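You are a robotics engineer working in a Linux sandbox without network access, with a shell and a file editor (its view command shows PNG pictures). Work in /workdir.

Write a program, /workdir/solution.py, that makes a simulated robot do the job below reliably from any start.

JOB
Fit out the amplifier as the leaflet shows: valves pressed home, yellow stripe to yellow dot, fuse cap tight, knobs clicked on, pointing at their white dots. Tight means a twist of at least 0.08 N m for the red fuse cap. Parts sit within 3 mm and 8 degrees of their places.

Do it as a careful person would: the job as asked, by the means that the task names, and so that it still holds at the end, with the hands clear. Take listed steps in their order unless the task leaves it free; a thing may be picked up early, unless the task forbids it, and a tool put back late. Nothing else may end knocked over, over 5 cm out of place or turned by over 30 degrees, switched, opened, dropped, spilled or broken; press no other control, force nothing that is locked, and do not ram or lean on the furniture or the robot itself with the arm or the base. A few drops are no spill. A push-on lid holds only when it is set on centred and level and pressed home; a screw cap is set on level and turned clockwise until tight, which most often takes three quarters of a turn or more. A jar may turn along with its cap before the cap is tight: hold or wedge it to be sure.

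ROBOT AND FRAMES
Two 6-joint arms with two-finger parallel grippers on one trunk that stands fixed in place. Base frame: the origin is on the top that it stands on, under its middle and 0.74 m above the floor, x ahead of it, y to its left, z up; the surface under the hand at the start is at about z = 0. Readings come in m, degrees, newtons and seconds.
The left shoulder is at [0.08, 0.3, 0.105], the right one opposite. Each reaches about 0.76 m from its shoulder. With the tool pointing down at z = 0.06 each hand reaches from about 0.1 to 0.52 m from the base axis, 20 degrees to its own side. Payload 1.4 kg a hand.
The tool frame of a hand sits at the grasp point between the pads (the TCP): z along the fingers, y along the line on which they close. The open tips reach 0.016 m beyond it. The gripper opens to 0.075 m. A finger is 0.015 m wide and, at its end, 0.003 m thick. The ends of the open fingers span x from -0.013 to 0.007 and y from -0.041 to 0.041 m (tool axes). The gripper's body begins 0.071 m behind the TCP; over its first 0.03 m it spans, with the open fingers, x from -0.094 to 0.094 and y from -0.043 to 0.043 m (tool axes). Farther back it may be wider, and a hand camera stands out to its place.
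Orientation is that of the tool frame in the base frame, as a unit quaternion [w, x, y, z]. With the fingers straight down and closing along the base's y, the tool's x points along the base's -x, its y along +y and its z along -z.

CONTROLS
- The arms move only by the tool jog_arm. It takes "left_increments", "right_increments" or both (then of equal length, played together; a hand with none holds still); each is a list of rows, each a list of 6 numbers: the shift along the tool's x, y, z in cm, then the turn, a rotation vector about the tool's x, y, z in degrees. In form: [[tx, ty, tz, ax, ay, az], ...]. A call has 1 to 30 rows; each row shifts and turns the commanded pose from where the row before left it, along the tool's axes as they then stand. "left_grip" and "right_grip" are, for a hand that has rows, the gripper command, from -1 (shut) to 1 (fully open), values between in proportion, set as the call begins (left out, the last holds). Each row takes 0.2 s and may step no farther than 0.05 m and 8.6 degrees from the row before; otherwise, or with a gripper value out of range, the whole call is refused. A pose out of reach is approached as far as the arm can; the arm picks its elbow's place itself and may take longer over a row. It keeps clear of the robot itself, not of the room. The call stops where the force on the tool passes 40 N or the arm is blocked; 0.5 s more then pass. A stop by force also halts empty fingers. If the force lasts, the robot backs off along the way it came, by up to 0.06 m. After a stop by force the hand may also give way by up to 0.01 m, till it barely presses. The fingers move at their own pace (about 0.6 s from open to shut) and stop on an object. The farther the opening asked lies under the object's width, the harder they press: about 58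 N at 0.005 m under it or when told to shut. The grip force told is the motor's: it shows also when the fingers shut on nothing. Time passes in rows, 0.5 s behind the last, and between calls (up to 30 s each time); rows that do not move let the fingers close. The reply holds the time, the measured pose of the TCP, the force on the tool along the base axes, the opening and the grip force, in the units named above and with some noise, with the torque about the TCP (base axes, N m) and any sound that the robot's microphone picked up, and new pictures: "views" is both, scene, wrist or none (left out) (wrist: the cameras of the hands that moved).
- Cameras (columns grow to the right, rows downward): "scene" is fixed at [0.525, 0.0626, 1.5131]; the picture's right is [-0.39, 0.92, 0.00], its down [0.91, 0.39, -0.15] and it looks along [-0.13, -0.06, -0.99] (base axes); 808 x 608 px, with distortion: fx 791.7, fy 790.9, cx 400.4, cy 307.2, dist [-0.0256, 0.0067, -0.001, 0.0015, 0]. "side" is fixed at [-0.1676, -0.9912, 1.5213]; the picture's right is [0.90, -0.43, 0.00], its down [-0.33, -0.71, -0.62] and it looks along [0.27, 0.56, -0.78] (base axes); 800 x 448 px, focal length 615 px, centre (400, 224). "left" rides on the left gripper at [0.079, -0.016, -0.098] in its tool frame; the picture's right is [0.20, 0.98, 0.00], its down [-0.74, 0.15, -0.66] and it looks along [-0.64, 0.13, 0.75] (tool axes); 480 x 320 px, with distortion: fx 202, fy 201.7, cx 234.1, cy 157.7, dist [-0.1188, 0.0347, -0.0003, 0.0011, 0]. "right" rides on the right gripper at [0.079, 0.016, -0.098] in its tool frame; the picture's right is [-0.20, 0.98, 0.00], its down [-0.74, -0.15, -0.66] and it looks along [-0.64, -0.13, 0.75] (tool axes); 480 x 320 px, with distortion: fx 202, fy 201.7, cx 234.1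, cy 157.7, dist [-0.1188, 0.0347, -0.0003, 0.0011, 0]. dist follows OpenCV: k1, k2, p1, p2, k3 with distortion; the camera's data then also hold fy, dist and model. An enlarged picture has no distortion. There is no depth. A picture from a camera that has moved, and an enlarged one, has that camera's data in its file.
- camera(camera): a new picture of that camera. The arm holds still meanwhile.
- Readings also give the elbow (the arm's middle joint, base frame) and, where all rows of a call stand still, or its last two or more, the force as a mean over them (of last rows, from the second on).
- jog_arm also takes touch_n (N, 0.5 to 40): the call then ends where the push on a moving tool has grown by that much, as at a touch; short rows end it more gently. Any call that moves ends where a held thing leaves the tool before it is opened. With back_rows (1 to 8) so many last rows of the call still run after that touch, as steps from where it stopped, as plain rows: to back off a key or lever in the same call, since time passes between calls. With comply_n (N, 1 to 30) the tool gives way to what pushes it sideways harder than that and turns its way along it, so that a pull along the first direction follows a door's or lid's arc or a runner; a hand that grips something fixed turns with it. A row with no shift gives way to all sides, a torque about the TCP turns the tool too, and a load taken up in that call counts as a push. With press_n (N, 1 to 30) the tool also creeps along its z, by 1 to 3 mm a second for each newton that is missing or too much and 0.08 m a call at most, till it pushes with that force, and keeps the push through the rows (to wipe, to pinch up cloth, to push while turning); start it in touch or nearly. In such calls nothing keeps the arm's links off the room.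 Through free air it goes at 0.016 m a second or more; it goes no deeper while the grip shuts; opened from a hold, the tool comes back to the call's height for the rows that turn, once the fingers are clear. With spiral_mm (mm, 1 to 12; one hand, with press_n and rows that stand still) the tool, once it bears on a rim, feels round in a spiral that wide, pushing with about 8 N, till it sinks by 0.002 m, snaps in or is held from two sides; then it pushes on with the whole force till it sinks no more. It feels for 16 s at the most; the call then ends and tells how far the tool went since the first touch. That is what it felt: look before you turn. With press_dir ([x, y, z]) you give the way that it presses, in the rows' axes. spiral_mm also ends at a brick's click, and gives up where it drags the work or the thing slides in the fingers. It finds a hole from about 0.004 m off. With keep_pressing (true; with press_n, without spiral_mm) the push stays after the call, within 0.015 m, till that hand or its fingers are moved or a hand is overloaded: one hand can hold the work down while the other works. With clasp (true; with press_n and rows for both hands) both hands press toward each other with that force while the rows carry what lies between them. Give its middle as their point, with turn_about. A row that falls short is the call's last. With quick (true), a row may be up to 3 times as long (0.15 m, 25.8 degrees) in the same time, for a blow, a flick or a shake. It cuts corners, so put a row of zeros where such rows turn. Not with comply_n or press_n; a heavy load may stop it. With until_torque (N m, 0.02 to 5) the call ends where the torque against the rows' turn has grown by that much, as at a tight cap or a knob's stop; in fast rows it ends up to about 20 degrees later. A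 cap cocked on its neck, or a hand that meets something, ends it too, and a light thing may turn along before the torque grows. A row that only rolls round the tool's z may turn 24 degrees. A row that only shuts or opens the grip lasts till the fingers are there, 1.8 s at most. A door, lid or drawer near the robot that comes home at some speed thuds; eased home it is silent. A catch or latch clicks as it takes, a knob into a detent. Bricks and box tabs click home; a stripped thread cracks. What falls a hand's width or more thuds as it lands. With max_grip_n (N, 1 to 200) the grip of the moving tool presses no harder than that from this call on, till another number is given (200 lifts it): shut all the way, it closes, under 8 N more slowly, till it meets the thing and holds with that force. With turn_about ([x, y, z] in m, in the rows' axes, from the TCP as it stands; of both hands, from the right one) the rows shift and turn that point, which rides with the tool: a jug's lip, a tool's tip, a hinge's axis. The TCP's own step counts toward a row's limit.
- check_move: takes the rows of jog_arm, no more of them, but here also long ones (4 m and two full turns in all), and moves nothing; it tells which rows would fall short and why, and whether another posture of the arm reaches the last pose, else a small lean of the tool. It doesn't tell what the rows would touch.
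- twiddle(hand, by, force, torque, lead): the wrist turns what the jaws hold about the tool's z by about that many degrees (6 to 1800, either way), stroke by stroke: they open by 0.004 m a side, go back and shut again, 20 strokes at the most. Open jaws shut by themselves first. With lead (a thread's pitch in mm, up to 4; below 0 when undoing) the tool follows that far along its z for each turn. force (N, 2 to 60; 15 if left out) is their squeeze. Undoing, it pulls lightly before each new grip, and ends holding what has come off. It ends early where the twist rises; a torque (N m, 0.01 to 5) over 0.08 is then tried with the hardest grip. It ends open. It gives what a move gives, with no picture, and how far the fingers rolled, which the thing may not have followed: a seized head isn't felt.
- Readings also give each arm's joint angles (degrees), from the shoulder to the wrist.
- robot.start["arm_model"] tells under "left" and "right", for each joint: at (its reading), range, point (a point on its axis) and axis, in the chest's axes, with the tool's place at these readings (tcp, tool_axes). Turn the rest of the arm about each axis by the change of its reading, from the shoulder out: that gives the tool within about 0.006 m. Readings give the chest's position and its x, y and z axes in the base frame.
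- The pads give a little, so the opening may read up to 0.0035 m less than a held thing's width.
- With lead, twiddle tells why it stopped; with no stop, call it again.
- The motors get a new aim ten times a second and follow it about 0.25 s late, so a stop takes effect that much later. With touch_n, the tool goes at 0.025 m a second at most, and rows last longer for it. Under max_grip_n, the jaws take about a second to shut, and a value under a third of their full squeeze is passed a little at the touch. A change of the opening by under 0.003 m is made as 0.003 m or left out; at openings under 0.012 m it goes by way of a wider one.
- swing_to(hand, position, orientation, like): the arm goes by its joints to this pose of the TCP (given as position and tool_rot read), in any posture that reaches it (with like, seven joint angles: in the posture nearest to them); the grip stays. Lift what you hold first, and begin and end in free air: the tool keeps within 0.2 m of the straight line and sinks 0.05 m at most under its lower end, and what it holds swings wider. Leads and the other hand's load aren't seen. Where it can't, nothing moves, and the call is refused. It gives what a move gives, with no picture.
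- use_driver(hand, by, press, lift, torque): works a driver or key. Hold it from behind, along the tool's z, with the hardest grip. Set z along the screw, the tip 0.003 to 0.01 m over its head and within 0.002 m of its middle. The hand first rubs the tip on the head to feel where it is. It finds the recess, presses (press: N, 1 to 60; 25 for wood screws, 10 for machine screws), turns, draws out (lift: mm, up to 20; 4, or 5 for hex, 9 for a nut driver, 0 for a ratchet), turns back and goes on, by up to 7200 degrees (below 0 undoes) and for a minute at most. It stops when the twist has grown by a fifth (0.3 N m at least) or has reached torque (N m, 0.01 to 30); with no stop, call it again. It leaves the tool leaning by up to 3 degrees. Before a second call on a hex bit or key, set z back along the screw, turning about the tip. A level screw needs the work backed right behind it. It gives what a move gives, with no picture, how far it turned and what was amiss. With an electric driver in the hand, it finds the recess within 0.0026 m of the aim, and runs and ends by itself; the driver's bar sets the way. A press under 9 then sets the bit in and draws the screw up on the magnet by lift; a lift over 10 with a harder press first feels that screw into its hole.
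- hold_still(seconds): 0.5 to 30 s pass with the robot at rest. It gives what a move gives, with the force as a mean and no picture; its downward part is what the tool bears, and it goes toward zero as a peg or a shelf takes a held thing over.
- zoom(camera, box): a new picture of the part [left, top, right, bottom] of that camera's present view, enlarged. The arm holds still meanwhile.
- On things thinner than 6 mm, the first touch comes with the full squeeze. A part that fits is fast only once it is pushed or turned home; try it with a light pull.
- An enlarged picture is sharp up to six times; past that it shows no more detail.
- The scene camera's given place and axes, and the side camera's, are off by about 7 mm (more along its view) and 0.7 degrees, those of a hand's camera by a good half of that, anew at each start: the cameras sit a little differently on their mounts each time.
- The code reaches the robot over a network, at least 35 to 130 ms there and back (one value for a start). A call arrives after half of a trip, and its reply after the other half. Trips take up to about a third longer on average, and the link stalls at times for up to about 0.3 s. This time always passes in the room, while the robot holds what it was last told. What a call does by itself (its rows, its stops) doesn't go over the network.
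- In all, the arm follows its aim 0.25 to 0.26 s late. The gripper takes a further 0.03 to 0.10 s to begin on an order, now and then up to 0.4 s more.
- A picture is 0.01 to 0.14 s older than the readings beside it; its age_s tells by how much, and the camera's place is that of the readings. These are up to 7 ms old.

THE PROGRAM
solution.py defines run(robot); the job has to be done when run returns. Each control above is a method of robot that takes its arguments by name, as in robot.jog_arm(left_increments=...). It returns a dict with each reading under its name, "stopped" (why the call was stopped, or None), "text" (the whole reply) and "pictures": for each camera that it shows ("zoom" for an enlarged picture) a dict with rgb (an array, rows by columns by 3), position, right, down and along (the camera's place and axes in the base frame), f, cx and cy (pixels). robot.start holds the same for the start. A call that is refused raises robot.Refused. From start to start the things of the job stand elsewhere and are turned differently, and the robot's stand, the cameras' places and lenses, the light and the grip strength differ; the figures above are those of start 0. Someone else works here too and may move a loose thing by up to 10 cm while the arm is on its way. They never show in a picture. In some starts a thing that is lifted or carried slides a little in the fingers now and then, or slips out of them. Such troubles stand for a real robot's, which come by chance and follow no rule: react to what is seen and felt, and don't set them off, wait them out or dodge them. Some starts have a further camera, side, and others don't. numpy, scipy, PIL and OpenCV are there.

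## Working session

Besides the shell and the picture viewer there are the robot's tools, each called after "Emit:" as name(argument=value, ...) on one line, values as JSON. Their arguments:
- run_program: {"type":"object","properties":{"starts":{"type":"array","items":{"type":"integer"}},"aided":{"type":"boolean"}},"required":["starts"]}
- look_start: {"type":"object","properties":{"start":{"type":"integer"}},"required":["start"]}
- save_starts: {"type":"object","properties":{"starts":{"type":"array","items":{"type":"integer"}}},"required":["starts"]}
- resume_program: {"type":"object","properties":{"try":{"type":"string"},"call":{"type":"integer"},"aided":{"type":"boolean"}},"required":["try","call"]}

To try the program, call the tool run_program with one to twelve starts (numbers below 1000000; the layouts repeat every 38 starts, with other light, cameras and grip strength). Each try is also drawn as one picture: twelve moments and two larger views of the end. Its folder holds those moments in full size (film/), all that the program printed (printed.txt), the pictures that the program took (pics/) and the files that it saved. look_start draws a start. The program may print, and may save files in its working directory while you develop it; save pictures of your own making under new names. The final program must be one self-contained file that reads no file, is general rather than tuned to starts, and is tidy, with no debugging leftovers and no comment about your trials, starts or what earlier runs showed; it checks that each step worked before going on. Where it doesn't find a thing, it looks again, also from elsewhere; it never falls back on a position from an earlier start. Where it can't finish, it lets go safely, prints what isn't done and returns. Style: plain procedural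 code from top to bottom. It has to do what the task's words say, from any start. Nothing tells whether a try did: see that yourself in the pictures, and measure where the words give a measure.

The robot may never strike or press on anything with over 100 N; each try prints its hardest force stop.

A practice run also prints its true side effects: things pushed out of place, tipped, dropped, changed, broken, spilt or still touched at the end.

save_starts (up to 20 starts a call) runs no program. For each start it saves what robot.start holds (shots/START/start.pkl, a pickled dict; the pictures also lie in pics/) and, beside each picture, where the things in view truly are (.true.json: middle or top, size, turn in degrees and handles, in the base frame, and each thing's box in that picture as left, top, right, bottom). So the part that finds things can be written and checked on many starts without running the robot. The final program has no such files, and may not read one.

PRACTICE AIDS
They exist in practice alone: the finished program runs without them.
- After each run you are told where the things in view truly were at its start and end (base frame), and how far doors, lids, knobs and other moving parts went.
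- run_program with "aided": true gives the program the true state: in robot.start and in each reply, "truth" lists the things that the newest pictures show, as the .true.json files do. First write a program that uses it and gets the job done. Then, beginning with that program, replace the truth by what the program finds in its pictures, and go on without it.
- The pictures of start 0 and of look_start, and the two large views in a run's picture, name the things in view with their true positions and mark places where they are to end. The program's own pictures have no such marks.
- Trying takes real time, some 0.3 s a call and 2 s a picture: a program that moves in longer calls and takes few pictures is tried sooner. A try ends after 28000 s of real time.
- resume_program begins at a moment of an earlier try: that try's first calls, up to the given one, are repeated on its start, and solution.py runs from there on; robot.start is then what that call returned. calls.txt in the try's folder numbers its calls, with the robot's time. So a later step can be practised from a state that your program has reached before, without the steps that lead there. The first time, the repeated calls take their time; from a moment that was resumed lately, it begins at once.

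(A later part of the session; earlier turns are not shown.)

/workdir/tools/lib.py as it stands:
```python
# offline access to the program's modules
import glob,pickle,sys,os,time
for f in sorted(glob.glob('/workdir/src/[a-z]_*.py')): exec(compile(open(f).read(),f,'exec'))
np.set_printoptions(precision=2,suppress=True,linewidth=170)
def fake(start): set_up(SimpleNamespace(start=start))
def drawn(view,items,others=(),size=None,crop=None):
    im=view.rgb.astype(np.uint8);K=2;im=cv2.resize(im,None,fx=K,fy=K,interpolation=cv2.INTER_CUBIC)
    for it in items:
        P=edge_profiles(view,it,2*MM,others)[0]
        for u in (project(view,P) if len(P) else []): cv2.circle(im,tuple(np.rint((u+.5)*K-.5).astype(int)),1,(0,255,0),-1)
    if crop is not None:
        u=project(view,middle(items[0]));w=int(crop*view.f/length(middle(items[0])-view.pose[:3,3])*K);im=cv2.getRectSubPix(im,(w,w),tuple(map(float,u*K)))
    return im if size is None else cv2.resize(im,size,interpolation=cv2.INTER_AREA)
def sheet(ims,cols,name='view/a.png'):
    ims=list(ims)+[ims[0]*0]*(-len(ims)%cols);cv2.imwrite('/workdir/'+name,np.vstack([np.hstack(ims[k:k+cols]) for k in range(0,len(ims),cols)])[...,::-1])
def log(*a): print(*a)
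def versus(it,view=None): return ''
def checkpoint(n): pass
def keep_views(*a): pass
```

Emit:
run_program(starts=[266,268,269,271,272,278,280,290,295,297,298,303], aided=false)

```text
start 266: the program ran to its end; ended at 1771 s after 1034 calls; force stops 1, the hardest at 40 N; side effects: none; picture: runs/051_start266/film.png
truly, at the start (base frame, m): amplifier chassis middle [0.406, 0.035, 0.052], turned -90.0 degrees; screening can middle [0.338, -0.37, 0.04], turned -59.0 degrees; screening can middle [0.409, -0.247, 0.04], turned -169.0 degrees; cartridge fuse middle [0.335, -0.277, 0.02], turned -96.0 degrees; tall valve middle [0.28, 0.439, 0.015], turned -173.0 degrees; tall valve middle [0.36, 0.269, 0.057], turned -90.0 degrees; tall valve middle [0.513, 0.287, 0.015], turned -21.0 degrees; tall valve middle [0.449, 0.411, 0.015], turned -91.0 degrees; fat valve middle [0.612, 0.208, 0.023], turned 152.0 degrees; short valve middle [0.165, 0.198, 0.016], turned -12.0 degrees; short valve middle [0.341, -0.217, 0.041], turned -96.0 degrees; red fuse cap middle [0.238, -0.312, 0.013], turned -86.0 degrees; cream knob middle [0.251, -0.034, 0.009], turned -177.0 degrees; cream knob middle [0.206, -0.143, 0.009], turned -41.0 degrees; cream knob middle [0.202, -0.194, 0.009], turned 161.0 degrees; large valve block middle [0.36, 0.302, 0.009], turned -90.0 degrees
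truly, at the end (base frame, m): amplifier chassis middle [0.406, 0.035, 0.052], turned -90.0 degrees; screening can middle [0.349, 0.095, 0.092], turned -11.0 degrees; screening can middle [0.349, 0.159, 0.092], turned -147.0 degrees; tall valve middle [0.412, 0.043, 0.105], turned -90.0 degrees; tall valve middle [0.412, 0.159, 0.105], turned -90.0 degrees; tall valve middle [0.413, -0.015, 0.105], turned -92.0 degrees; tall valve middle [0.412, 0.101, 0.105], turned -92.0 degrees; fat valve middle [0.413, -0.083, 0.111], turned -92.0 degrees; short valve middle [0.348, 0.095, 0.089], turned -90.0 degrees; short valve middle [0.348, 0.159, 0.089], turned -88.0 degrees; red fuse cap middle [0.349, 0.039, 0.076], turned -27.0 degrees; cream knob middle [0.349, -0.009, 0.065], turned -91.0 degrees; cream knob middle [0.349, -0.05, 0.065], turned -91.0 degrees; cream knob middle [0.349, -0.091, 0.065], turned -91.0 degrees; brass thumb nut middle [0.212, 0.72, 0.008], turned -90.0 degrees
333 s: fitted a tall valve
440 s: fitted a tall valve
544 s: fitted a tall valve
740 s: fitted a tall valve
927 s: fitted a fat valve
1004 s: fitted a short valve
1187 s: fitted a short valve
1235 s: fitted a screening can
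1277 s: fitted a screening can
1351 s: fitted a fuse
1623 s: fitted a fuse cap
1672 s: fitted a knob
1713 s: fitted a knob
1762 s: fitted a knob

start 268: the program ran to its end; ended at 1767 s after 1049 calls; force stops 1, the hardest at 40 N; side effects: none; picture: runs/051_start268/film.png
truly, at the start (base frame, m): amplifier chassis middle [0.335, -0.01, 0.052], turned -90.0 degrees; screening can middle [0.24, -0.397, 0.04], turned 126.0 degrees; screening can middle [0.371, -0.415, 0.04], turned 8.0 degrees; cartridge fuse middle [0.355, -0.295, 0.02], turned -87.0 degrees; tall valve middle [0.345, 0.408, 0.015], turned 69.0 degrees; tall valve middle [0.274, 0.218, 0.057], turned -90.0 degrees; tall valve middle [0.274, 0.284, 0.057], turned -90.0 degrees; tall valve middle [0.468, 0.332, 0.015], turned -48.0 degrees; fat valve middle [0.545, 0.14, 0.023], turned 49.0 degrees; short valve middle [0.204, 0.218, 0.041], turned -90.0 degrees; short valve middle [0.431, -0.252, 0.016], turned 143.0 degrees; red fuse cap middle [0.175, -0.302, 0.013], turned -67.0 degrees; cream knob middle [0.189, -0.235, 0.009], turned -132.0 degrees; cream knob middle [0.153, -0.096, 0.009], turned -48.0 degrees; cream knob middle [0.277, -0.24, 0.009], turned -165.0 degrees; small valve block middle [0.353, -0.262, 0.009], turned -87.0 degrees
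truly, at the end (base frame, m): amplifier chassis middle [0.335, -0.01, 0.052], turned -90.0 degrees; screening can middle [0.278, 0.114, 0.092], turned 148.0 degrees; screening can middle [0.278, 0.05, 0.092], turned 39.0 degrees; tall valve middle [0.343, -0.06, 0.105], turned -89.0 degrees; tall valve middle [0.342, 0.114, 0.105], turned -91.0 degrees; tall valve middle [0.342, 0.056, 0.105], turned -89.0 degrees; tall valve middle [0.342, -0.002, 0.105], turned -90.0 degrees; fat valve middle [0.342, -0.128, 0.111], turned -91.0 degrees; short valve middle [0.278, 0.114, 0.089], turned -91.0 degrees; short valve middle [0.278, 0.05, 0.089], turned -90.0 degrees; red fuse cap middle [0.278, -0.006, 0.076], turned 169.0 degrees; cream knob middle [0.278, -0.136, 0.065], turned -91.0 degrees; cream knob middle [0.278, -0.054, 0.065], turned -89.0 degrees; cream knob middle [0.278, -0.095, 0.065], turned -90.0 degrees; brass thumb nut middle [0.162, 0.67, 0.008], turned -90.0 degrees; large valve block middle [0.274, 0.251, 0.009], turned -90.0 degrees
363 s: fitted a tall valve
426 s: fitted a tall valve
546 s: fitted a tall valve
671 s: fitted a tall valve
889 s: fitted a fat valve
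954 s: fitted a short valve
1154 s: fitted a short valve
1200 s: fitted a screening can
1245 s: fitted a screening can
1279 s: fitted a fuse
1614 s: fitted a fuse cap
1653 s: fitted a knob
1713 s: fitted a knob
1756 s: fitted a knob

start 269: the program ran to its end; ended at 1694 s after 1051 calls; force stops 0; side effects: none; picture: runs/051_start269/film.png
truly, at the start (base frame, m): amplifier chassis middle [0.29, 0.023, 0.052], turned 6.0 degrees; screening can middle [0.351, -0.24, 0.04], turned -87.0 degrees; screening can middle [0.175, -0.302, 0.04], turned 28.0 degrees; cartridge fuse middle [0.421, -0.327, 0.02], turned -99.0 degrees; tall valve middle [0.212, 0.362, 0.015], turned -125.0 degrees; tall valve middle [0.347, 0.204, 0.057], turned -92.0 degrees; tall valve middle [0.349, 0.367, 0.015], turned -73.0 degrees; tall valve middle [0.493, 0.374, 0.015], turned -76.0 degrees; fat valve middle [0.588, 0.23, 0.023], turned -3.0 degrees; short valve middle [0.278, 0.207, 0.041], turned -92.0 degrees; short valve middle [0.393, -0.159, 0.016], turned -180.0 degrees; red fuse cap middle [0.357, -0.323, 0.013], turned -102.0 degrees; cream knob middle [0.294, -0.247, 0.009], turned -74.0 degrees; cream knob middle [0.168, -0.187, 0.009], turned 169.0 degrees; cream knob middle [0.229, -0.236, 0.009], turned -81.0 degrees; small valve block middle [0.426, -0.295, 0.009], turned -99.0 degrees
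truly, at the end (base frame, m): amplifier chassis middle [0.29, 0.023, 0.052], turned 6.0 degrees; screening can middle [0.236, -0.04, 0.092], turned -92.0 degrees; screening can middle [0.173, -0.048, 0.092], turned 30.0 degrees; tall valve middle [0.339, 0.036, 0.105], turned 5.0 degrees; tall valve middle [0.166, 0.017, 0.105], turned 6.0 degrees; tall valve middle [0.281, 0.03, 0.105], turned 7.0 degrees; tall valve middle [0.224, 0.023, 0.105], turned 6.0 degrees; fat valve middle [0.406, 0.044, 0.111], turned 6.0 degrees; short valve middle [0.173, -0.047, 0.089], turned 5.0 degrees; short valve middle [0.237, -0.04, 0.089], turned 7.0 degrees; red fuse cap middle [0.292, -0.034, 0.076], turned -155.0 degrees; cream knob middle [0.34, -0.028, 0.065], turned 6.0 degrees; cream knob middle [0.422, -0.019, 0.065], turned 5.0 degrees; cream knob middle [0.381, -0.024, 0.065], turned 7.0 degrees; brass thumb nut middle [0.212, 0.67, 0.008], turned -90.0 degrees
341 s: fitted a tall valve
493 s: fitted a tall valve
602 s: fitted a tall valve
777 s: fitted a tall valve
948 s: fitted a fat valve
1012 s: fitted a short valve
1181 s: fitted a short valve
1217 s: fitted a screening can
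1255 s: fitted a screening can
1286 s: fitted a fuse
1540 s: fitted a fuse cap
1584 s: fitted a knob
1634 s: fitted a knob
1686 s: fitted a knob

start 271: the program ran to its end; ended at 1760 s after 1121 calls; force stops 2, the hardest at 40 N; side effects: none; picture: runs/051_start271/film.png
truly, at the start (base frame, m): amplifier chassis middle [0.385, 0.14, 0.052], turned -90.0 degrees; screening can middle [0.196, 0.129, 0.04], turned 9.0 degrees; screening can middle [0.277, -0.238, 0.04], turned 83.0 degrees; cartridge fuse middle [0.408, -0.201, 0.02], turned -70.0 degrees; tall valve middle [0.184, 0.526, 0.015], turned -177.0 degrees; tall valve middle [0.349, 0.361, 0.057], turned -87.0 degrees; tall valve middle [0.449, 0.537, 0.015], turned 60.0 degrees; tall valve middle [0.569, 0.297, 0.015], turned 156.0 degrees; fat valve middle [0.419, 0.364, 0.062], turned -87.0 degrees; short valve middle [0.279, 0.358, 0.041], turned -87.0 degrees; short valve middle [0.426, -0.117, 0.016], turned 59.0 degrees; red fuse cap middle [0.24, -0.133, 0.013], turned -145.0 degrees; cream knob middle [0.202, -0.001, 0.009], turned -88.0 degrees; cream knob middle [0.156, -0.067, 0.009], turned -7.0 degrees; cream knob middle [0.102, -0.035, 0.009], turned -111.0 degrees; large valve block middle [0.348, 0.394, 0.009], turned -87.0 degrees
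truly, at the end (base frame, m): amplifier chassis middle [0.385, 0.14, 0.052], turned -90.0 degrees; screening can middle [0.327, 0.264, 0.092], turned -22.0 degrees; screening can middle [0.329, 0.2, 0.092], turned 43.0 degrees; tall valve middle [0.392, 0.206, 0.105], turned -88.0 degrees; tall valve middle [0.392, 0.264, 0.105], turned -90.0 degrees; tall valve middle [0.393, 0.148, 0.105], turned -90.0 degrees; tall valve middle [0.392, 0.09, 0.105], turned -90.0 degrees; fat valve middle [0.392, 0.022, 0.11], turned -89.0 degrees; short valve middle [0.328, 0.264, 0.089], turned -91.0 degrees; short valve middle [0.328, 0.2, 0.089], turned -90.0 degrees; red fuse cap middle [0.328, 0.144, 0.076], turned -70.0 degrees; cream knob middle [0.328, 0.014, 0.065], turned -89.0 degrees; cream knob middle [0.328, 0.096, 0.065], turned -89.0 degrees; cream knob middle [0.328, 0.055, 0.065], turned -91.0 degrees
286 s: fitted a tall valve
398 s: fitted a tall valve
568 s: fitted a tall valve
680 s: fitted a tall valve
771 s: fitted a fat valve
827 s: fitted a short valve
1050 s: fitted a short valve
1091 s: fitted a screening can
1098 s: the screening can is not where it was; looking again
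1175 s: fitted a screening can
1229 s: the fuse does not go down; looking again
1268 s: fitted a fuse
1582 s: fitted a fuse cap
1629 s: fitted a knob
1690 s: fitted a knob
1750 s: fitted a knob

start 272: the program ran to its end; ended at 2072 s after 1248 calls; force stops 1, the hardest at 40 N; side effects: none; picture: runs/051_start272/film.png
truly, at the start (base frame, m): amplifier chassis middle [0.385, -0.06, 0.052], turned -90.0 degrees; screening can middle [0.403, -0.465, 0.04], turned -57.0 degrees; screening can middle [0.162, -0.136, 0.04], turned -124.0 degrees; cartridge fuse middle [0.408, -0.375, 0.02], turned -67.0 degrees; tall valve middle [0.229, 0.31, 0.015], turned 74.0 degrees; tall valve middle [0.295, 0.158, 0.057], turned -84.0 degrees; tall valve middle [0.44, 0.335, 0.015], turned -168.0 degrees; tall valve middle [0.463, 0.248, 0.015], turned 88.0 degrees; fat valve middle [0.629, 0.087, 0.023], turned 19.0 degrees; short valve middle [0.225, 0.15, 0.041], turned -84.0 degrees; short valve middle [0.482, -0.292, 0.016], turned -41.0 degrees; red fuse cap middle [0.312, -0.43, 0.013], turned -45.0 degrees; cream knob middle [0.222, -0.189, 0.009], turned -96.0 degrees; cream knob middle [0.296, -0.295, 0.009], turned -152.0 degrees; cream knob middle [0.162, -0.292, 0.009], turned 138.0 degrees; small valve block middle [0.395, -0.345, 0.009], turned -67.0 degrees
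truly, at the end (base frame, m): amplifier chassis middle [0.385, -0.06, 0.052], turned -90.0 degrees; screening can middle [0.329, 0.063, 0.092], turned 8.0 degrees; screening can middle [0.328, 0.001, 0.092], turned 146.0 degrees; tall valve middle [0.392, -0.11, 0.105], turned -89.0 degrees; tall valve middle [0.392, 0.064, 0.105], turned -90.0 degrees; tall valve middle [0.392, 0.006, 0.105], turned -87.0 degrees; tall valve middle [0.392, -0.052, 0.105], turned -90.0 degrees; fat valve middle [0.392, -0.178, 0.111], turned -92.0 degrees; short valve middle [0.328, 0.064, 0.089], turned -89.0 degrees; short valve middle [0.328, 0.0, 0.089], turned -90.0 degrees; red fuse cap middle [0.328, -0.056, 0.076], turned 27.0 degrees; cream knob middle [0.328, -0.145, 0.065], turned -90.0 degrees; cream knob middle [0.328, -0.104, 0.065], turned -90.0 degrees; cream knob middle [0.328, -0.186, 0.065], turned -91.0 degrees; brass thumb nut middle [0.212, 0.62, 0.008], turned -90.0 degrees
366 s: fitted a tall valve
409 s: the left arm stopped: stopped in row 5 (left hand): the held thing left the tool; the commanded pose is now the measured one; looking again
617 s: fitted a tall valve
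762 s: fitted a tall valve
955 s: fitted a tall valve
1217 s: fitted a fat valve
1292 s: fitted a short valve
1528 s: fitted a short valve
1588 s: fitted a screening can
1627 s: fitted a screening can
1662 s: fitted a fuse
1924 s: fitted a fuse cap
1967 s: fitted a knob
2010 s: fitted a knob
2061 s: fitted a knob

start 278: the program ran to its end; ended at 1724 s after 1102 calls; force stops 2, the hardest at 40 N; side effects: none; picture: runs/051_start278/film.png
truly, at the start (base frame, m): amplifier chassis middle [0.476, 0.043, 0.052], turned -173.0 degrees; screening can middle [0.231, -0.066, 0.04], turned -78.0 degrees; screening can middle [0.166, -0.077, 0.04], turned 171.0 degrees; cartridge fuse middle [0.447, -0.311, 0.02], turned -75.0 degrees; tall valve middle [0.188, 0.298, 0.015], turned 72.0 degrees; tall valve middle [0.36, 0.219, 0.057], turned -90.0 degrees; tall valve middle [0.491, 0.387, 0.015], turned -70.0 degrees; tall valve middle [0.539, 0.297, 0.015], turned -95.0 degrees; fat valve middle [0.43, 0.219, 0.062], turned -90.0 degrees; short valve middle [0.29, 0.219, 0.041], turned -90.0 degrees; short valve middle [0.404, -0.152, 0.016], turned 86.0 degrees; red fuse cap middle [0.225, -0.256, 0.013], turned 13.0 degrees; cream knob middle [0.28, -0.162, 0.009], turned 25.0 degrees; cream knob middle [0.33, -0.136, 0.009], turned -149.0 degrees; cream knob middle [0.256, -0.34, 0.009], turned 122.0 degrees; large valve block middle [0.36, 0.252, 0.009], turned -90.0 degrees
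truly, at the end (base frame, m): amplifier chassis middle [0.476, 0.043, 0.052], turned -173.0 degrees; screening can middle [0.592, 0.115, 0.092], turned -15.0 degrees; screening can middle [0.528, 0.107, 0.092], turned 81.0 degrees; tall valve middle [0.427, 0.029, 0.105], turned -174.0 degrees; tall valve middle [0.6, 0.051, 0.105], turned -172.0 degrees; tall valve middle [0.485, 0.036, 0.105], turned -171.0 degrees; tall valve middle [0.542, 0.044, 0.105], turned -174.0 degrees; fat valve middle [0.36, 0.021, 0.111], turned -175.0 degrees; short valve middle [0.592, 0.115, 0.089], turned -174.0 degrees; short valve middle [0.528, 0.107, 0.089], turned -173.0 degrees; red fuse cap middle [0.473, 0.1, 0.076], turned 78.0 degrees; cream knob middle [0.425, 0.094, 0.065], turned -171.0 degrees; cream knob middle [0.344, 0.084, 0.065], turned -173.0 degrees; cream knob middle [0.384, 0.089, 0.065], turned -171.0 degrees; brass thumb nut middle [0.212, 0.67, 0.008], turned -90.0 degrees
326 s: fitted a tall valve
446 s: fitted a tall valve
560 s: fitted a tall valve
674 s: fitted a tall valve
735 s: fitted a fat valve
804 s: fitted a short valve
995 s: fitted a short valve
1021 s: the left arm stopped: stopped in row 6 (left hand): the held thing left the tool; the commanded pose is now the measured one; looking again
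1115 s: fitted a screening can
1224 s: fitted a screening can
1275 s: fitted a fuse
1538 s: fitted a fuse cap
1604 s: fitted a knob
1652 s: fitted a knob
1716 s: fitted a knob

start 280: the program ran to its end; ended at 1528 s after 946 calls; force stops 1, the hardest at 40 N; side effects: none; picture: runs/051_start280/film.png
truly, at the start (base frame, m): amplifier chassis middle [0.38, -0.056, 0.052], turned -87.0 degrees; screening can middle [0.492, -0.286, 0.04], turned -20.0 degrees; screening can middle [0.288, -0.417, 0.04], turned 62.0 degrees; cartridge fuse middle [0.42, -0.368, 0.02], turned -86.0 degrees; tall valve middle [0.298, 0.338, 0.015], turned 126.0 degrees; tall valve middle [0.36, 0.169, 0.057], turned -90.0 degrees; tall valve middle [0.36, 0.235, 0.057], turned -90.0 degrees; tall valve middle [0.483, 0.313, 0.015], turned -94.0 degrees; fat valve middle [0.586, 0.119, 0.023], turned 150.0 degrees; short valve middle [0.29, 0.169, 0.041], turned -90.0 degrees; short valve middle [0.415, -0.309, 0.041], turned -86.0 degrees; red fuse cap middle [0.346, -0.332, 0.013], turned -59.0 degrees; cream knob middle [0.137, -0.236, 0.009], turned -160.0 degrees; cream knob middle [0.215, -0.185, 0.009], turned -49.0 degrees; cream knob middle [0.211, -0.323, 0.009], turned 9.0 degrees; small valve block middle [0.417, -0.335, 0.009], turned -86.0 degrees
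truly, at the end (base frame, m): amplifier chassis middle [0.38, -0.056, 0.052], turned -87.0 degrees; screening can middle [0.319, 0.002, 0.092], turned -36.0 degrees; screening can middle [0.316, 0.066, 0.092], turned 107.0 degrees; tall valve middle [0.387, -0.047, 0.105], turned -89.0 degrees; tall valve middle [0.382, 0.068, 0.105], turned -88.0 degrees; tall valve middle [0.383, 0.011, 0.105], turned -88.0 degrees; tall valve middle [0.39, -0.105, 0.106], turned -89.0 degrees; fat valve middle [0.392, -0.173, 0.11], turned -86.0 degrees; short valve middle [0.317, 0.065, 0.089], turned -88.0 degrees; short valve middle [0.32, 0.001, 0.089], turned -87.0 degrees; red fuse cap middle [0.323, -0.054, 0.076], turned 49.0 degrees; cream knob middle [0.329, -0.184, 0.065], turned -87.0 degrees; cream knob middle [0.327, -0.143, 0.065], turned -87.0 degrees; cream knob middle [0.325, -0.102, 0.065], turned -89.0 degrees; brass thumb nut middle [0.212, 0.62, 0.008], turned -90.0 degrees
303 s: fitted a tall valve
357 s: fitted a tall valve
487 s: fitted a tall valve
645 s: fitted a tall valve
853 s: fitted a fat valve
928 s: fitted a short valve
994 s: fitted a short valve
1034 s: fitted a screening can
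1073 s: fitted a screening can
1111 s: fitted a fuse
1360 s: fitted a fuse cap
1412 s: fitted a knob
1451 s: fitted a knob
1518 s: fitted a knob

start 290: the program ran to its end; ended at 1686 s after 1015 calls; force stops 0; side effects: none; picture: runs/051_start290/film.png
truly, at the start (base frame, m): amplifier chassis middle [0.318, 0.167, 0.052], turned -164.0 degrees; screening can middle [0.381, -0.121, 0.04], turned -21.0 degrees; screening can middle [0.108, -0.117, 0.04], turned -82.0 degrees; cartridge fuse middle [0.482, -0.186, 0.02], turned -79.0 degrees; tall valve middle [0.269, 0.444, 0.057], turned -88.0 degrees; tall valve middle [0.341, 0.38, 0.057], turned -88.0 degrees; tall valve middle [0.323, 0.538, 0.015], turned 57.0 degrees; tall valve middle [0.506, 0.532, 0.015], turned 163.0 degrees; fat valve middle [0.572, 0.302, 0.023], turned -14.0 degrees; short valve middle [0.271, 0.378, 0.041], turned -88.0 degrees; short valve middle [0.478, -0.042, 0.016], turned -30.0 degrees; red fuse cap middle [0.35, -0.04, 0.013], turned 119.0 degrees; cream knob middle [0.295, -0.085, 0.009], turned -50.0 degrees; cream knob middle [0.224, -0.062, 0.009], turned -139.0 degrees; cream knob middle [0.181, -0.137, 0.009], turned 124.0 degrees; small valve block middle [0.476, -0.153, 0.009], turned -79.0 degrees
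truly, at the end (base frame, m): amplifier chassis middle [0.318, 0.167, 0.052], turned -164.0 degrees; screening can middle [0.362, 0.238, 0.092], turned -111.0 degrees; screening can middle [0.421, 0.256, 0.092], turned 4.0 degrees; tall valve middle [0.44, 0.194, 0.105], turned -165.0 degrees; tall valve middle [0.384, 0.178, 0.105], turned -163.0 degrees; tall valve middle [0.328, 0.161, 0.105], turned -164.0 degrees; tall valve middle [0.273, 0.146, 0.105], turned -164.0 degrees; fat valve middle [0.207, 0.128, 0.111], turned -164.0 degrees; short valve middle [0.422, 0.255, 0.089], turned -164.0 degrees; short valve middle [0.361, 0.238, 0.089], turned -162.0 degrees; red fuse cap middle [0.307, 0.223, 0.076], turned 121.0 degrees; cream knob middle [0.221, 0.199, 0.065], turned -165.0 degrees; cream knob middle [0.261, 0.21, 0.065], turned -165.0 degrees; cream knob middle [0.182, 0.188, 0.065], turned -165.0 degrees
311 s: fitted a tall valve
365 s: fitted a tall valve
471 s: fitted a tall valve
647 s: fitted a tall valve
773 s: fitted a fat valve
841 s: fitted a short valve
916 s: the short valve is not where it was; looking again
1036 s: fitted a short valve
1081 s: fitted a screening can
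1135 s: fitted a screening can
1185 s: fitted a fuse
1454 s: fitted a fuse cap
1503 s: the knob does not snap home; looking again
1543 s: fitted a knob
1555 s: the knob is not where it was; looking again
1638 s: fitted a knob
1680 s: fitted a knob

start 295: the program ran to its end; ended at 1574 s after 973 calls; force stops 0; side effects: none; picture: runs/051_start295/film.png
truly, at the start (base frame, m): amplifier chassis middle [0.395, 0.045, 0.052], turned -85.0 degrees; screening can middle [0.209, -0.334, 0.04], turned -78.0 degrees; screening can middle [0.489, -0.213, 0.04], turned 11.0 degrees; cartridge fuse middle [0.414, -0.258, 0.02], turned -96.0 degrees; tall valve middle [0.29, 0.335, 0.057], turned -90.0 degrees; tall valve middle [0.36, 0.269, 0.057], turned -90.0 degrees; tall valve middle [0.36, 0.335, 0.057], turned -90.0 degrees; tall valve middle [0.351, 0.404, 0.015], turned 74.0 degrees; fat valve middle [0.625, 0.207, 0.023], turned 42.0 degrees; short valve middle [0.29, 0.269, 0.041], turned -90.0 degrees; short valve middle [0.342, -0.147, 0.016], turned -58.0 degrees; red fuse cap middle [0.207, -0.25, 0.013], turned -127.0 degrees; cream knob middle [0.231, -0.12, 0.009], turned -34.0 degrees; cream knob middle [0.072, -0.044, 0.009], turned 137.0 degrees; cream knob middle [0.205, -0.197, 0.009], turned 134.0 degrees; large valve block middle [0.36, 0.302, 0.009], turned -90.0 degrees
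truly, at the end (base frame, m): amplifier chassis middle [0.395, 0.045, 0.052], turned -85.0 degrees; screening can middle [0.328, 0.163, 0.092], turned -147.0 degrees; screening can middle [0.334, 0.1, 0.092], turned 5.0 degrees; tall valve middle [0.391, 0.169, 0.105], turned -86.0 degrees; tall valve middle [0.396, 0.111, 0.105], turned -85.0 degrees; tall valve middle [0.402, 0.053, 0.105], turned -84.0 degrees; tall valve middle [0.407, -0.004, 0.105], turned -84.0 degrees; fat valve middle [0.412, -0.072, 0.11], turned -86.0 degrees; short valve middle [0.327, 0.163, 0.089], turned -86.0 degrees; short valve middle [0.333, 0.099, 0.089], turned -85.0 degrees; red fuse cap middle [0.338, 0.044, 0.076], turned 23.0 degrees; cream knob middle [0.343, -0.004, 0.065], turned -84.0 degrees; cream knob middle [0.35, -0.086, 0.065], turned -86.0 degrees; cream knob middle [0.346, -0.045, 0.065], turned -86.0 degrees; brass thumb nut middle [0.212, 0.72, 0.008], turned -90.0 degrees
320 s: fitted a tall valve
377 s: fitted a tall valve
440 s: fitted a tall valve
551 s: fitted a tall valve
680 s: the fat valve is not where it was; looking again
749 s: fitted a fat valve
813 s: fitted a short valve
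984 s: fitted a short valve
1040 s: fitted a screening can
1086 s: fitted a screening can
1121 s: fitted a fuse
1423 s: fitted a fuse cap
1464 s: fitted a knob
1519 s: fitted a knob
1563 s: fitted a knob

start 297: the program ran to its end; ended at 1834 s after 1091 calls; force stops 0; side effects: none; picture: runs/051_start297/film.png
truly, at the start (base frame, m): amplifier chassis middle [0.279, 0.035, 0.052], turned 178.0 degrees; screening can middle [0.115, -0.195, 0.04], turned 36.0 degrees; screening can middle [0.352, -0.344, 0.04], turned 163.0 degrees; cartridge fuse middle [0.445, -0.237, 0.02], turned -65.0 degrees; tall valve middle [0.249, 0.39, 0.015], turned 36.0 degrees; tall valve middle [0.43, 0.224, 0.057], turned -96.0 degrees; tall valve middle [0.437, 0.29, 0.057], turned -96.0 degrees; tall valve middle [0.383, 0.373, 0.015], turned 70.0 degrees; fat valve middle [0.558, 0.248, 0.021], turned -51.0 degrees; short valve middle [0.361, 0.231, 0.041], turned -96.0 degrees; short valve middle [0.419, -0.182, 0.041], turned -65.0 degrees; red fuse cap middle [0.175, -0.252, 0.013], turned -24.0 degrees; cream knob middle [0.286, -0.191, 0.009], turned -105.0 degrees; cream knob middle [0.145, -0.122, 0.009], turned -18.0 degrees; cream knob middle [0.204, -0.126, 0.009], turned -92.0 degrees; large valve block middle [0.434, 0.257, 0.009], turned -96.0 degrees
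truly, at the end (base frame, m): amplifier chassis middle [0.279, 0.035, 0.052], turned 178.0 degrees; screening can middle [0.405, 0.088, 0.092], turned 95.0 degrees; screening can middle [0.341, 0.09, 0.092], turned -118.0 degrees; tall valve middle [0.229, 0.028, 0.105], turned 179.0 degrees; tall valve middle [0.403, 0.024, 0.105], turned 179.0 degrees; tall valve middle [0.345, 0.026, 0.105], turned 179.0 degrees; tall valve middle [0.287, 0.027, 0.105], turned 177.0 degrees; fat valve middle [0.161, 0.03, 0.111], turned 176.0 degrees; short valve middle [0.341, 0.089, 0.089], turned 179.0 degrees; short valve middle [0.405, 0.088, 0.089], turned 179.0 degrees; red fuse cap middle [0.285, 0.092, 0.076], turned 175.0 degrees; cream knob middle [0.196, 0.094, 0.065], turned 180.0 degrees; cream knob middle [0.237, 0.093, 0.065], turned 178.0 degrees; cream knob middle [0.155, 0.095, 0.065], turned 175.0 degrees
347 s: fitted a tall valve
412 s: fitted a tall valve
581 s: fitted a tall valve
605 s: the left arm stopped: stopped in row 5 (left hand): the held thing left the tool; the commanded pose is now the measured one; looking again
745 s: fitted a tall valve
924 s: fitted a fat valve
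1014 s: fitted a short valve
1079 s: fitted a short valve
1124 s: fitted a screening can
1173 s: fitted a screening can
1216 s: fitted a fuse
1501 s: fitted a fuse cap
1549 s: fitted a knob
1607 s: fitted a knob
1630 s: the knob is not where it was; looking again
1720 s: the knob does not snap home; looking again
1822 s: fitted a knob

start 298: the program ran to its end; ended at 1672 s after 986 calls; force stops 1, the hardest at 40 N; side effects: none; picture: runs/051_start298/film.png
truly, at the start (base frame, m): amplifier chassis middle [0.361, 0.056, 0.052], turned -92.0 degrees; screening can middle [0.176, -0.289, 0.04], turned -102.0 degrees; screening can middle [0.146, 0.032, 0.04], turned -148.0 degrees; cartridge fuse middle [0.445, -0.282, 0.02], turned -74.0 degrees; tall valve middle [0.237, 0.471, 0.015], turned 87.0 degrees; tall valve middle [0.36, 0.269, 0.057], turned -90.0 degrees; tall valve middle [0.383, 0.43, 0.015], turned 14.0 degrees; tall valve middle [0.497, 0.416, 0.015], turned -143.0 degrees; fat valve middle [0.43, 0.269, 0.062], turned -90.0 degrees; short valve middle [0.29, 0.269, 0.041], turned -90.0 degrees; short valve middle [0.381, -0.269, 0.016], turned 124.0 degrees; red fuse cap middle [0.229, -0.189, 0.013], turned 3.0 degrees; cream knob middle [0.348, -0.195, 0.009], turned -18.0 degrees; cream knob middle [0.154, -0.108, 0.009], turned -146.0 degrees; cream knob middle [0.17, -0.167, 0.009], turned -110.0 degrees; large valve block middle [0.36, 0.302, 0.009], turned -90.0 degrees
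truly, at the end (base frame, m): amplifier chassis middle [0.361, 0.056, 0.052], turned -92.0 degrees; screening can middle [0.309, 0.181, 0.092], turned -92.0 degrees; screening can middle [0.307, 0.118, 0.092], turned -90.0 degrees; tall valve middle [0.371, 0.122, 0.105], turned -92.0 degrees; tall valve middle [0.372, 0.18, 0.105], turned -92.0 degrees; tall valve middle [0.368, 0.064, 0.105], turned -90.0 degrees; tall valve middle [0.366, 0.006, 0.105], turned -93.0 degrees; fat valve middle [0.364, -0.062, 0.11], turned -94.0 degrees; short valve middle [0.308, 0.182, 0.089], turned -93.0 degrees; short valve middle [0.306, 0.118, 0.089], turned -94.0 degrees; red fuse cap middle [0.304, 0.062, 0.076], turned 30.0 degrees; cream knob middle [0.301, -0.027, 0.065], turned -93.0 degrees; cream knob middle [0.302, 0.014, 0.065], turned -91.0 degrees; cream knob middle [0.3, -0.068, 0.065], turned -91.0 degrees; brass thumb nut middle [0.212, 0.72, 0.008], turned -90.0 degrees
336 s: fitted a tall valve
520 s: fitted a tall valve
634 s: fitted a tall valve
754 s: fitted a tall valve
820 s: fitted a fat valve
873 s: fitted a short valve
1062 s: fitted a short valve
1115 s: fitted a screening can
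1153 s: fitted a screening can
1197 s: fitted a fuse
1513 s: fitted a fuse cap
1557 s: fitted a knob
1619 s: fitted a knob
1661 s: fitted a knob

start 303: the program ran to its end; ended at 1998 s after 1150 calls; force stops 1, the hardest at 40 N; side effects: none; picture: runs/051_start303/film.png
truly, at the start (base frame, m): amplifier chassis middle [0.262, -0.063, 0.052], turned -1.0 degrees; screening can middle [0.504, 0.019, 0.04], turned 129.0 degrees; screening can middle [0.383, -0.383, 0.04], turned -120.0 degrees; cartridge fuse middle [0.434, -0.302, 0.02], turned -84.0 degrees; tall valve middle [0.33, 0.236, 0.015], turned -167.0 degrees; tall valve middle [0.474, 0.186, 0.057], turned -73.0 degrees; tall valve middle [0.377, 0.415, 0.015], turned 69.0 degrees; tall valve middle [0.489, 0.361, 0.015], turned 18.0 degrees; fat valve middle [0.594, 0.229, 0.023], turned 36.0 degrees; short valve middle [0.189, 0.132, 0.016], turned 48.0 degrees; short valve middle [0.505, -0.05, 0.016], turned 39.0 degrees; red fuse cap middle [0.27, -0.32, 0.013], turned -98.0 degrees; cream knob middle [0.279, -0.233, 0.009], turned 177.0 degrees; cream knob middle [0.185, -0.233, 0.009], turned -105.0 degrees; cream knob middle [0.182, -0.313, 0.009], turned -5.0 degrees; small valve block middle [0.43, -0.269, 0.009], turned -84.0 degrees
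truly, at the end (base frame, m): amplifier chassis middle [0.262, -0.063, 0.052], turned -1.0 degrees; screening can middle [0.2, -0.12, 0.092], turned 117.0 degrees; screening can middle [0.137, -0.119, 0.092], turned -87.0 degrees; tall valve middle [0.254, -0.056, 0.105], turned -2.0 degrees; tall valve middle [0.138, -0.054, 0.105], turned 0.0 degrees; tall valve middle [0.196, -0.055, 0.105], turned -4.0 degrees; tall valve middle [0.312, -0.057, 0.105], turned 0.0 degrees; fat valve middle [0.38, -0.058, 0.11], turned 0.0 degrees; short valve middle [0.137, -0.118, 0.089], turned -1.0 degrees; short valve middle [0.201, -0.119, 0.089], turned -2.0 degrees; red fuse cap middle [0.257, -0.12, 0.076], turned 179.0 degrees; cream knob middle [0.305, -0.121, 0.065], turned -1.0 degrees; cream knob middle [0.346, -0.122, 0.065], turned 0.0 degrees; cream knob middle [0.387, -0.122, 0.065], turned 0.0 degrees; brass thumb nut middle [0.212, 0.67, 0.008], turned -90.0 degrees
343 s: fitted a tall valve
372 s: the large block is not where it was; looking again
483 s: fitted a tall valve
603 s: fitted a tall valve
719 s: fitted a tall valve
890 s: fitted a fat valve
1045 s: the left arm stopped: row 2 (row 2: the arm would meet the other arm; short by 0.004 m and 0.0 degrees); looking again
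1156 s: fitted a short valve
1396 s: fitted a short valve
1442 s: fitted a screening can
1494 s: fitted a screening can
1535 s: fitted a fuse
1801 s: fitted a fuse cap
1846 s: fitted a knob
1950 s: fitted a knob
1992 s: fitted a knob
```

```bash
cd /workdir; cat /tmp/chk.py; ls runs/051_start271 runs/051_start271/film; cat tools/zs.py
```

```text
exec(open('/workdir/tools/lib.py').read())
D={241:"352 -345 -88|c 293 -287 92 0,c 292 -223 92 0,t 359 -337 105 -89,t 355 -221 105 -90,t 360 -395 105 -85,t 357 -279 105 -88,f 362 -463 110 -87,s 293 -286 89 -87,s 291 -223 89 -90,p 295 -342 76 0,k 296 -390 65 -86,k 298 -472 65 -87,k 297 -431 65 -88",
242:"380 -56 -87|c 320 2 92 0,c 316 65 92 0,t 387 -47 105 -88,t 384 11 105 -89,t 381 68 105 -87,t 389 -105 105 -88,f 393 -173 111 -89,s 320 1 89 -88,s 317 65 89 -87,p 323 -54 76 0,k 329 -184 65 -87,k 327 -143 65 -87,k 325 -102 65 -88",
245:"381 137 -91|c 325 198 92 0,c 326 261 92 0,t 390 203 105 -91,t 389 145 105 -90,t 389 261 105 -92,t 388 87 105 -92,f 387 19 111 -92,s 325 262 89 -89,s 325 198 89 -92,p 325 142 76 0,k 323 12 65 -91,k 324 94 65 -89,k 324 53 65 -91",
246:"361 133 180|c 421 190 92 0,c 487 190 92 0,t 369 125 105 180,t 485 125 105 180,t 427 125 105 180,t 311 126 105 179,f 243 125 111 180,s 422 189 89 -179,s 486 190 89 180,p 366 190 76 0,k 236 191 65 179,k 318 190 65 179,k 277 191 65 180",
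247:"390 147 -87|c 328 268 92 0,c 330 205 92 0,t 400 97 105 -88,t 393 271 105 -87,t 395 213 105 -87,t 398 155 105 -86,f 403 29 111 -88,s 328 268 89 -89,s 330 204 89 -86,p 333 148 76 0,k 335 100 65 -88,k 337 59 65 -85,k 339 18 65 -87",
248:"335 -10 -90|c 277 114 92 0,c 279 49 92 0,t 342 -2 105 -87,t 342 114 105 -90,t 342 56 105 -90,t 341 -60 105 -88,f 343 -128 111 -89,s 278 114 89 -91,s 278 50 89 -91,p 278 -6 76 0,k 278 -95 65 -91,k 278 -54 65 -92,k 278 -136 65 -90",
249:"372 129 -88|c 311 251 92 0,c 314 188 92 0,t 381 80 105 -88,t 376 253 105 -88,t 378 195 105 -88,t 379 137 105 -88,f 383 12 111 -89,s 313 188 89 -90,s 312 252 89 -92,p 315 132 76 0,k 317 84 65 -87,k 319 2 65 -88,k 318 43 65 -88",
250:"335 -10 -90|c 278 51 92 0,c 277 114 92 0,t 342 114 105 -92,t 342 -2 105 -91,t 342 56 105 -86,t 343 -60 105 -90,f 343 -128 111 -94,s 278 50 89 -89,s 277 114 89 -89,p 278 -6 76 0,k 278 -95 65 -90,k 278 -136 65 -91,k 278 -54 65 -88",
251:"375 -157 -92|c 320 -95 92 0,c 322 -31 92 0,t 382 -149 105 -93,t 388 -34 105 -92,t 385 -91 105 -91,t 380 -207 105 -92,f 377 -275 111 -91,s 323 -31 89 -91,s 320 -95 89 -94,p 318 -151 76 0,k 316 -199 65 -94,k 313 -281 65 -92,k 315 -240 65 -92",
258:"399 80 -91|c 342 141 92 0,c 343 205 92 0,t 406 146 105 -90,t 408 204 105 -91,t 405 30 105 -94,t 406 88 105 -92,f 405 -38 111 -91,s 343 205 89 -90,s 342 141 89 -91,p 342 85 76 0,k 341 -4 65 -91,k 341 -45 65 -92,k 342 37 65 -90",
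259:"279 35 178|c 341 90 92 0,c 405 89 92 0,t 229 29 105 179,t 403 25 105 179,t 345 25 105 180,t 287 27 105 -179,f 161 31 111 176,s 341 90 89 179,s 405 88 89 179,p 285 92 76 0,k 196 94 65 178,k 237 93 65 176,k 155 95 65 178",
261:"390 27 -91|c 335 152 92 0,c 334 88 92 0,t 397 35 105 -91,t 398 151 105 -90,t 396 -23 105 -91,t 398 93 105 -93,f 395 -91 111 -93,s 333 88 89 -91,s 334 152 89 -91,p 333 32 76 0,k 332 -57 65 -91,k 332 -16 65 -90,k 331 -98 65 -91"}
K=dict(c='can',t='tall',f='fat',s='short',p='cap',k='knob');Z=dict(c=92,t=105,f=111,s=89,p=76,k=65)
for n,d in D.items():
    c,r=d.split('|');x,y,yaw=map(float,c.split());F=shift([x*MM,y*MM,0])@turn(2,yaw*DEG);rows=[];used=set()
    for e in r.split(','):
        k,*v=e.split();v=np.array(v,float);ss=[(i,(F@s)[:2,3]/MM) for i,(kind,s) in enumerate(seats()) if kind==K[k]]
        i,p=min(ss,key=lambda s:length(s[1]-v[:2]));used.add(i);rows.append([*(v[:2]-p),v[2]-Z[k],0 if k in 'cp' else wrap((v[3]-yaw)*DEG)/DEG])
    rows=np.array(rows);print(n,len(used),'seats; max off %.1f mm, dz %.0f mm, spin %.0f deg'%(length(rows[:,:2]).max(),abs(rows[:,2]).max(),abs(rows[:,3]).max()))
import re
ims=[]
for n in D:
    f=f'/workdir/runs/048_start{n}';T=[float(t) for t in re.findall(r'(\d+) s: fitted a fuse',open(f+'/printed.txt').read())]
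    calls=[l.split() for l in open(f+'/calls.txt') if l[0].isdigit()];zs=[(int(c[0]),float(c[1])) for c in calls if c[3]=='zoom']
    pics=sorted(glob.glob(f+'/pics/*zoom*.png'),key=lambda p:int(re.findall(r'\d+',os.path.basename(p))[0]))
    for t in T:
        k=max(i for i,z in enumerate(zs) if z[1]<=t+.6)
        if len(pics)!=len(zs):print('count',n,len(pics),len(zs))
        im=cv2.resize(cv2.imread(pics[min(k,len(pics)-1)])[...,::-1],(255,170));cv2.putText(im,str(n),(4,18),0,.6,(255,255,0),2);ims.append(im)
sheet(ims,6)
runs/051_start271:
calls.txt
film
film.png
pics
printed.txt
solution.py

runs/051_start271/film:
00_0s.png
01_48s.png
02_90s.png
03_152s.png
04_254s.png
05_439s.png
06_602s.png
07_837s.png
08_1031s.png
09_1277s.png
10_1491s.png
11_1760s.png
"""usage: zs.py RUN t0 t1 [cols] [width] -- contact sheet of the zoom pictures between two robot times"""
import sys
exec(open('/workdir/tools/lib.py').read())
import re
f='/workdir/runs/'+sys.argv[1];t0,t1=map(float,sys.argv[2:4]);cols=int(sys.argv[4]) if len(sys.argv)>4 else 4;w=int(sys.argv[5]) if len(sys.argv)>5 else 400
calls=[l.split() for l in open(f+'/calls.txt') if l[0].isdigit()];zs=[(int(c[0]),float(c[1])) for c in calls if c[3]=='zoom']
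pics=sorted(glob.glob(f+'/pics/*zoom*.png'),key=lambda p:int(re.findall(r'\d+',os.path.basename(p))[0]))
ims=[]
for z,p in zip(zs,pics):
    if t0<=z[1]<=t1:
        im=cv2.resize(cv2.imread(p)[...,::-1],(w,w*2//3),interpolation=cv2.INTER_AREA);cv2.putText(im,'%d %.0fs'%z,(4,18),0,.55,(255,255,0),2);ims.append(im);print(z,os.path.basename(p))
sheet(ims,cols)
```

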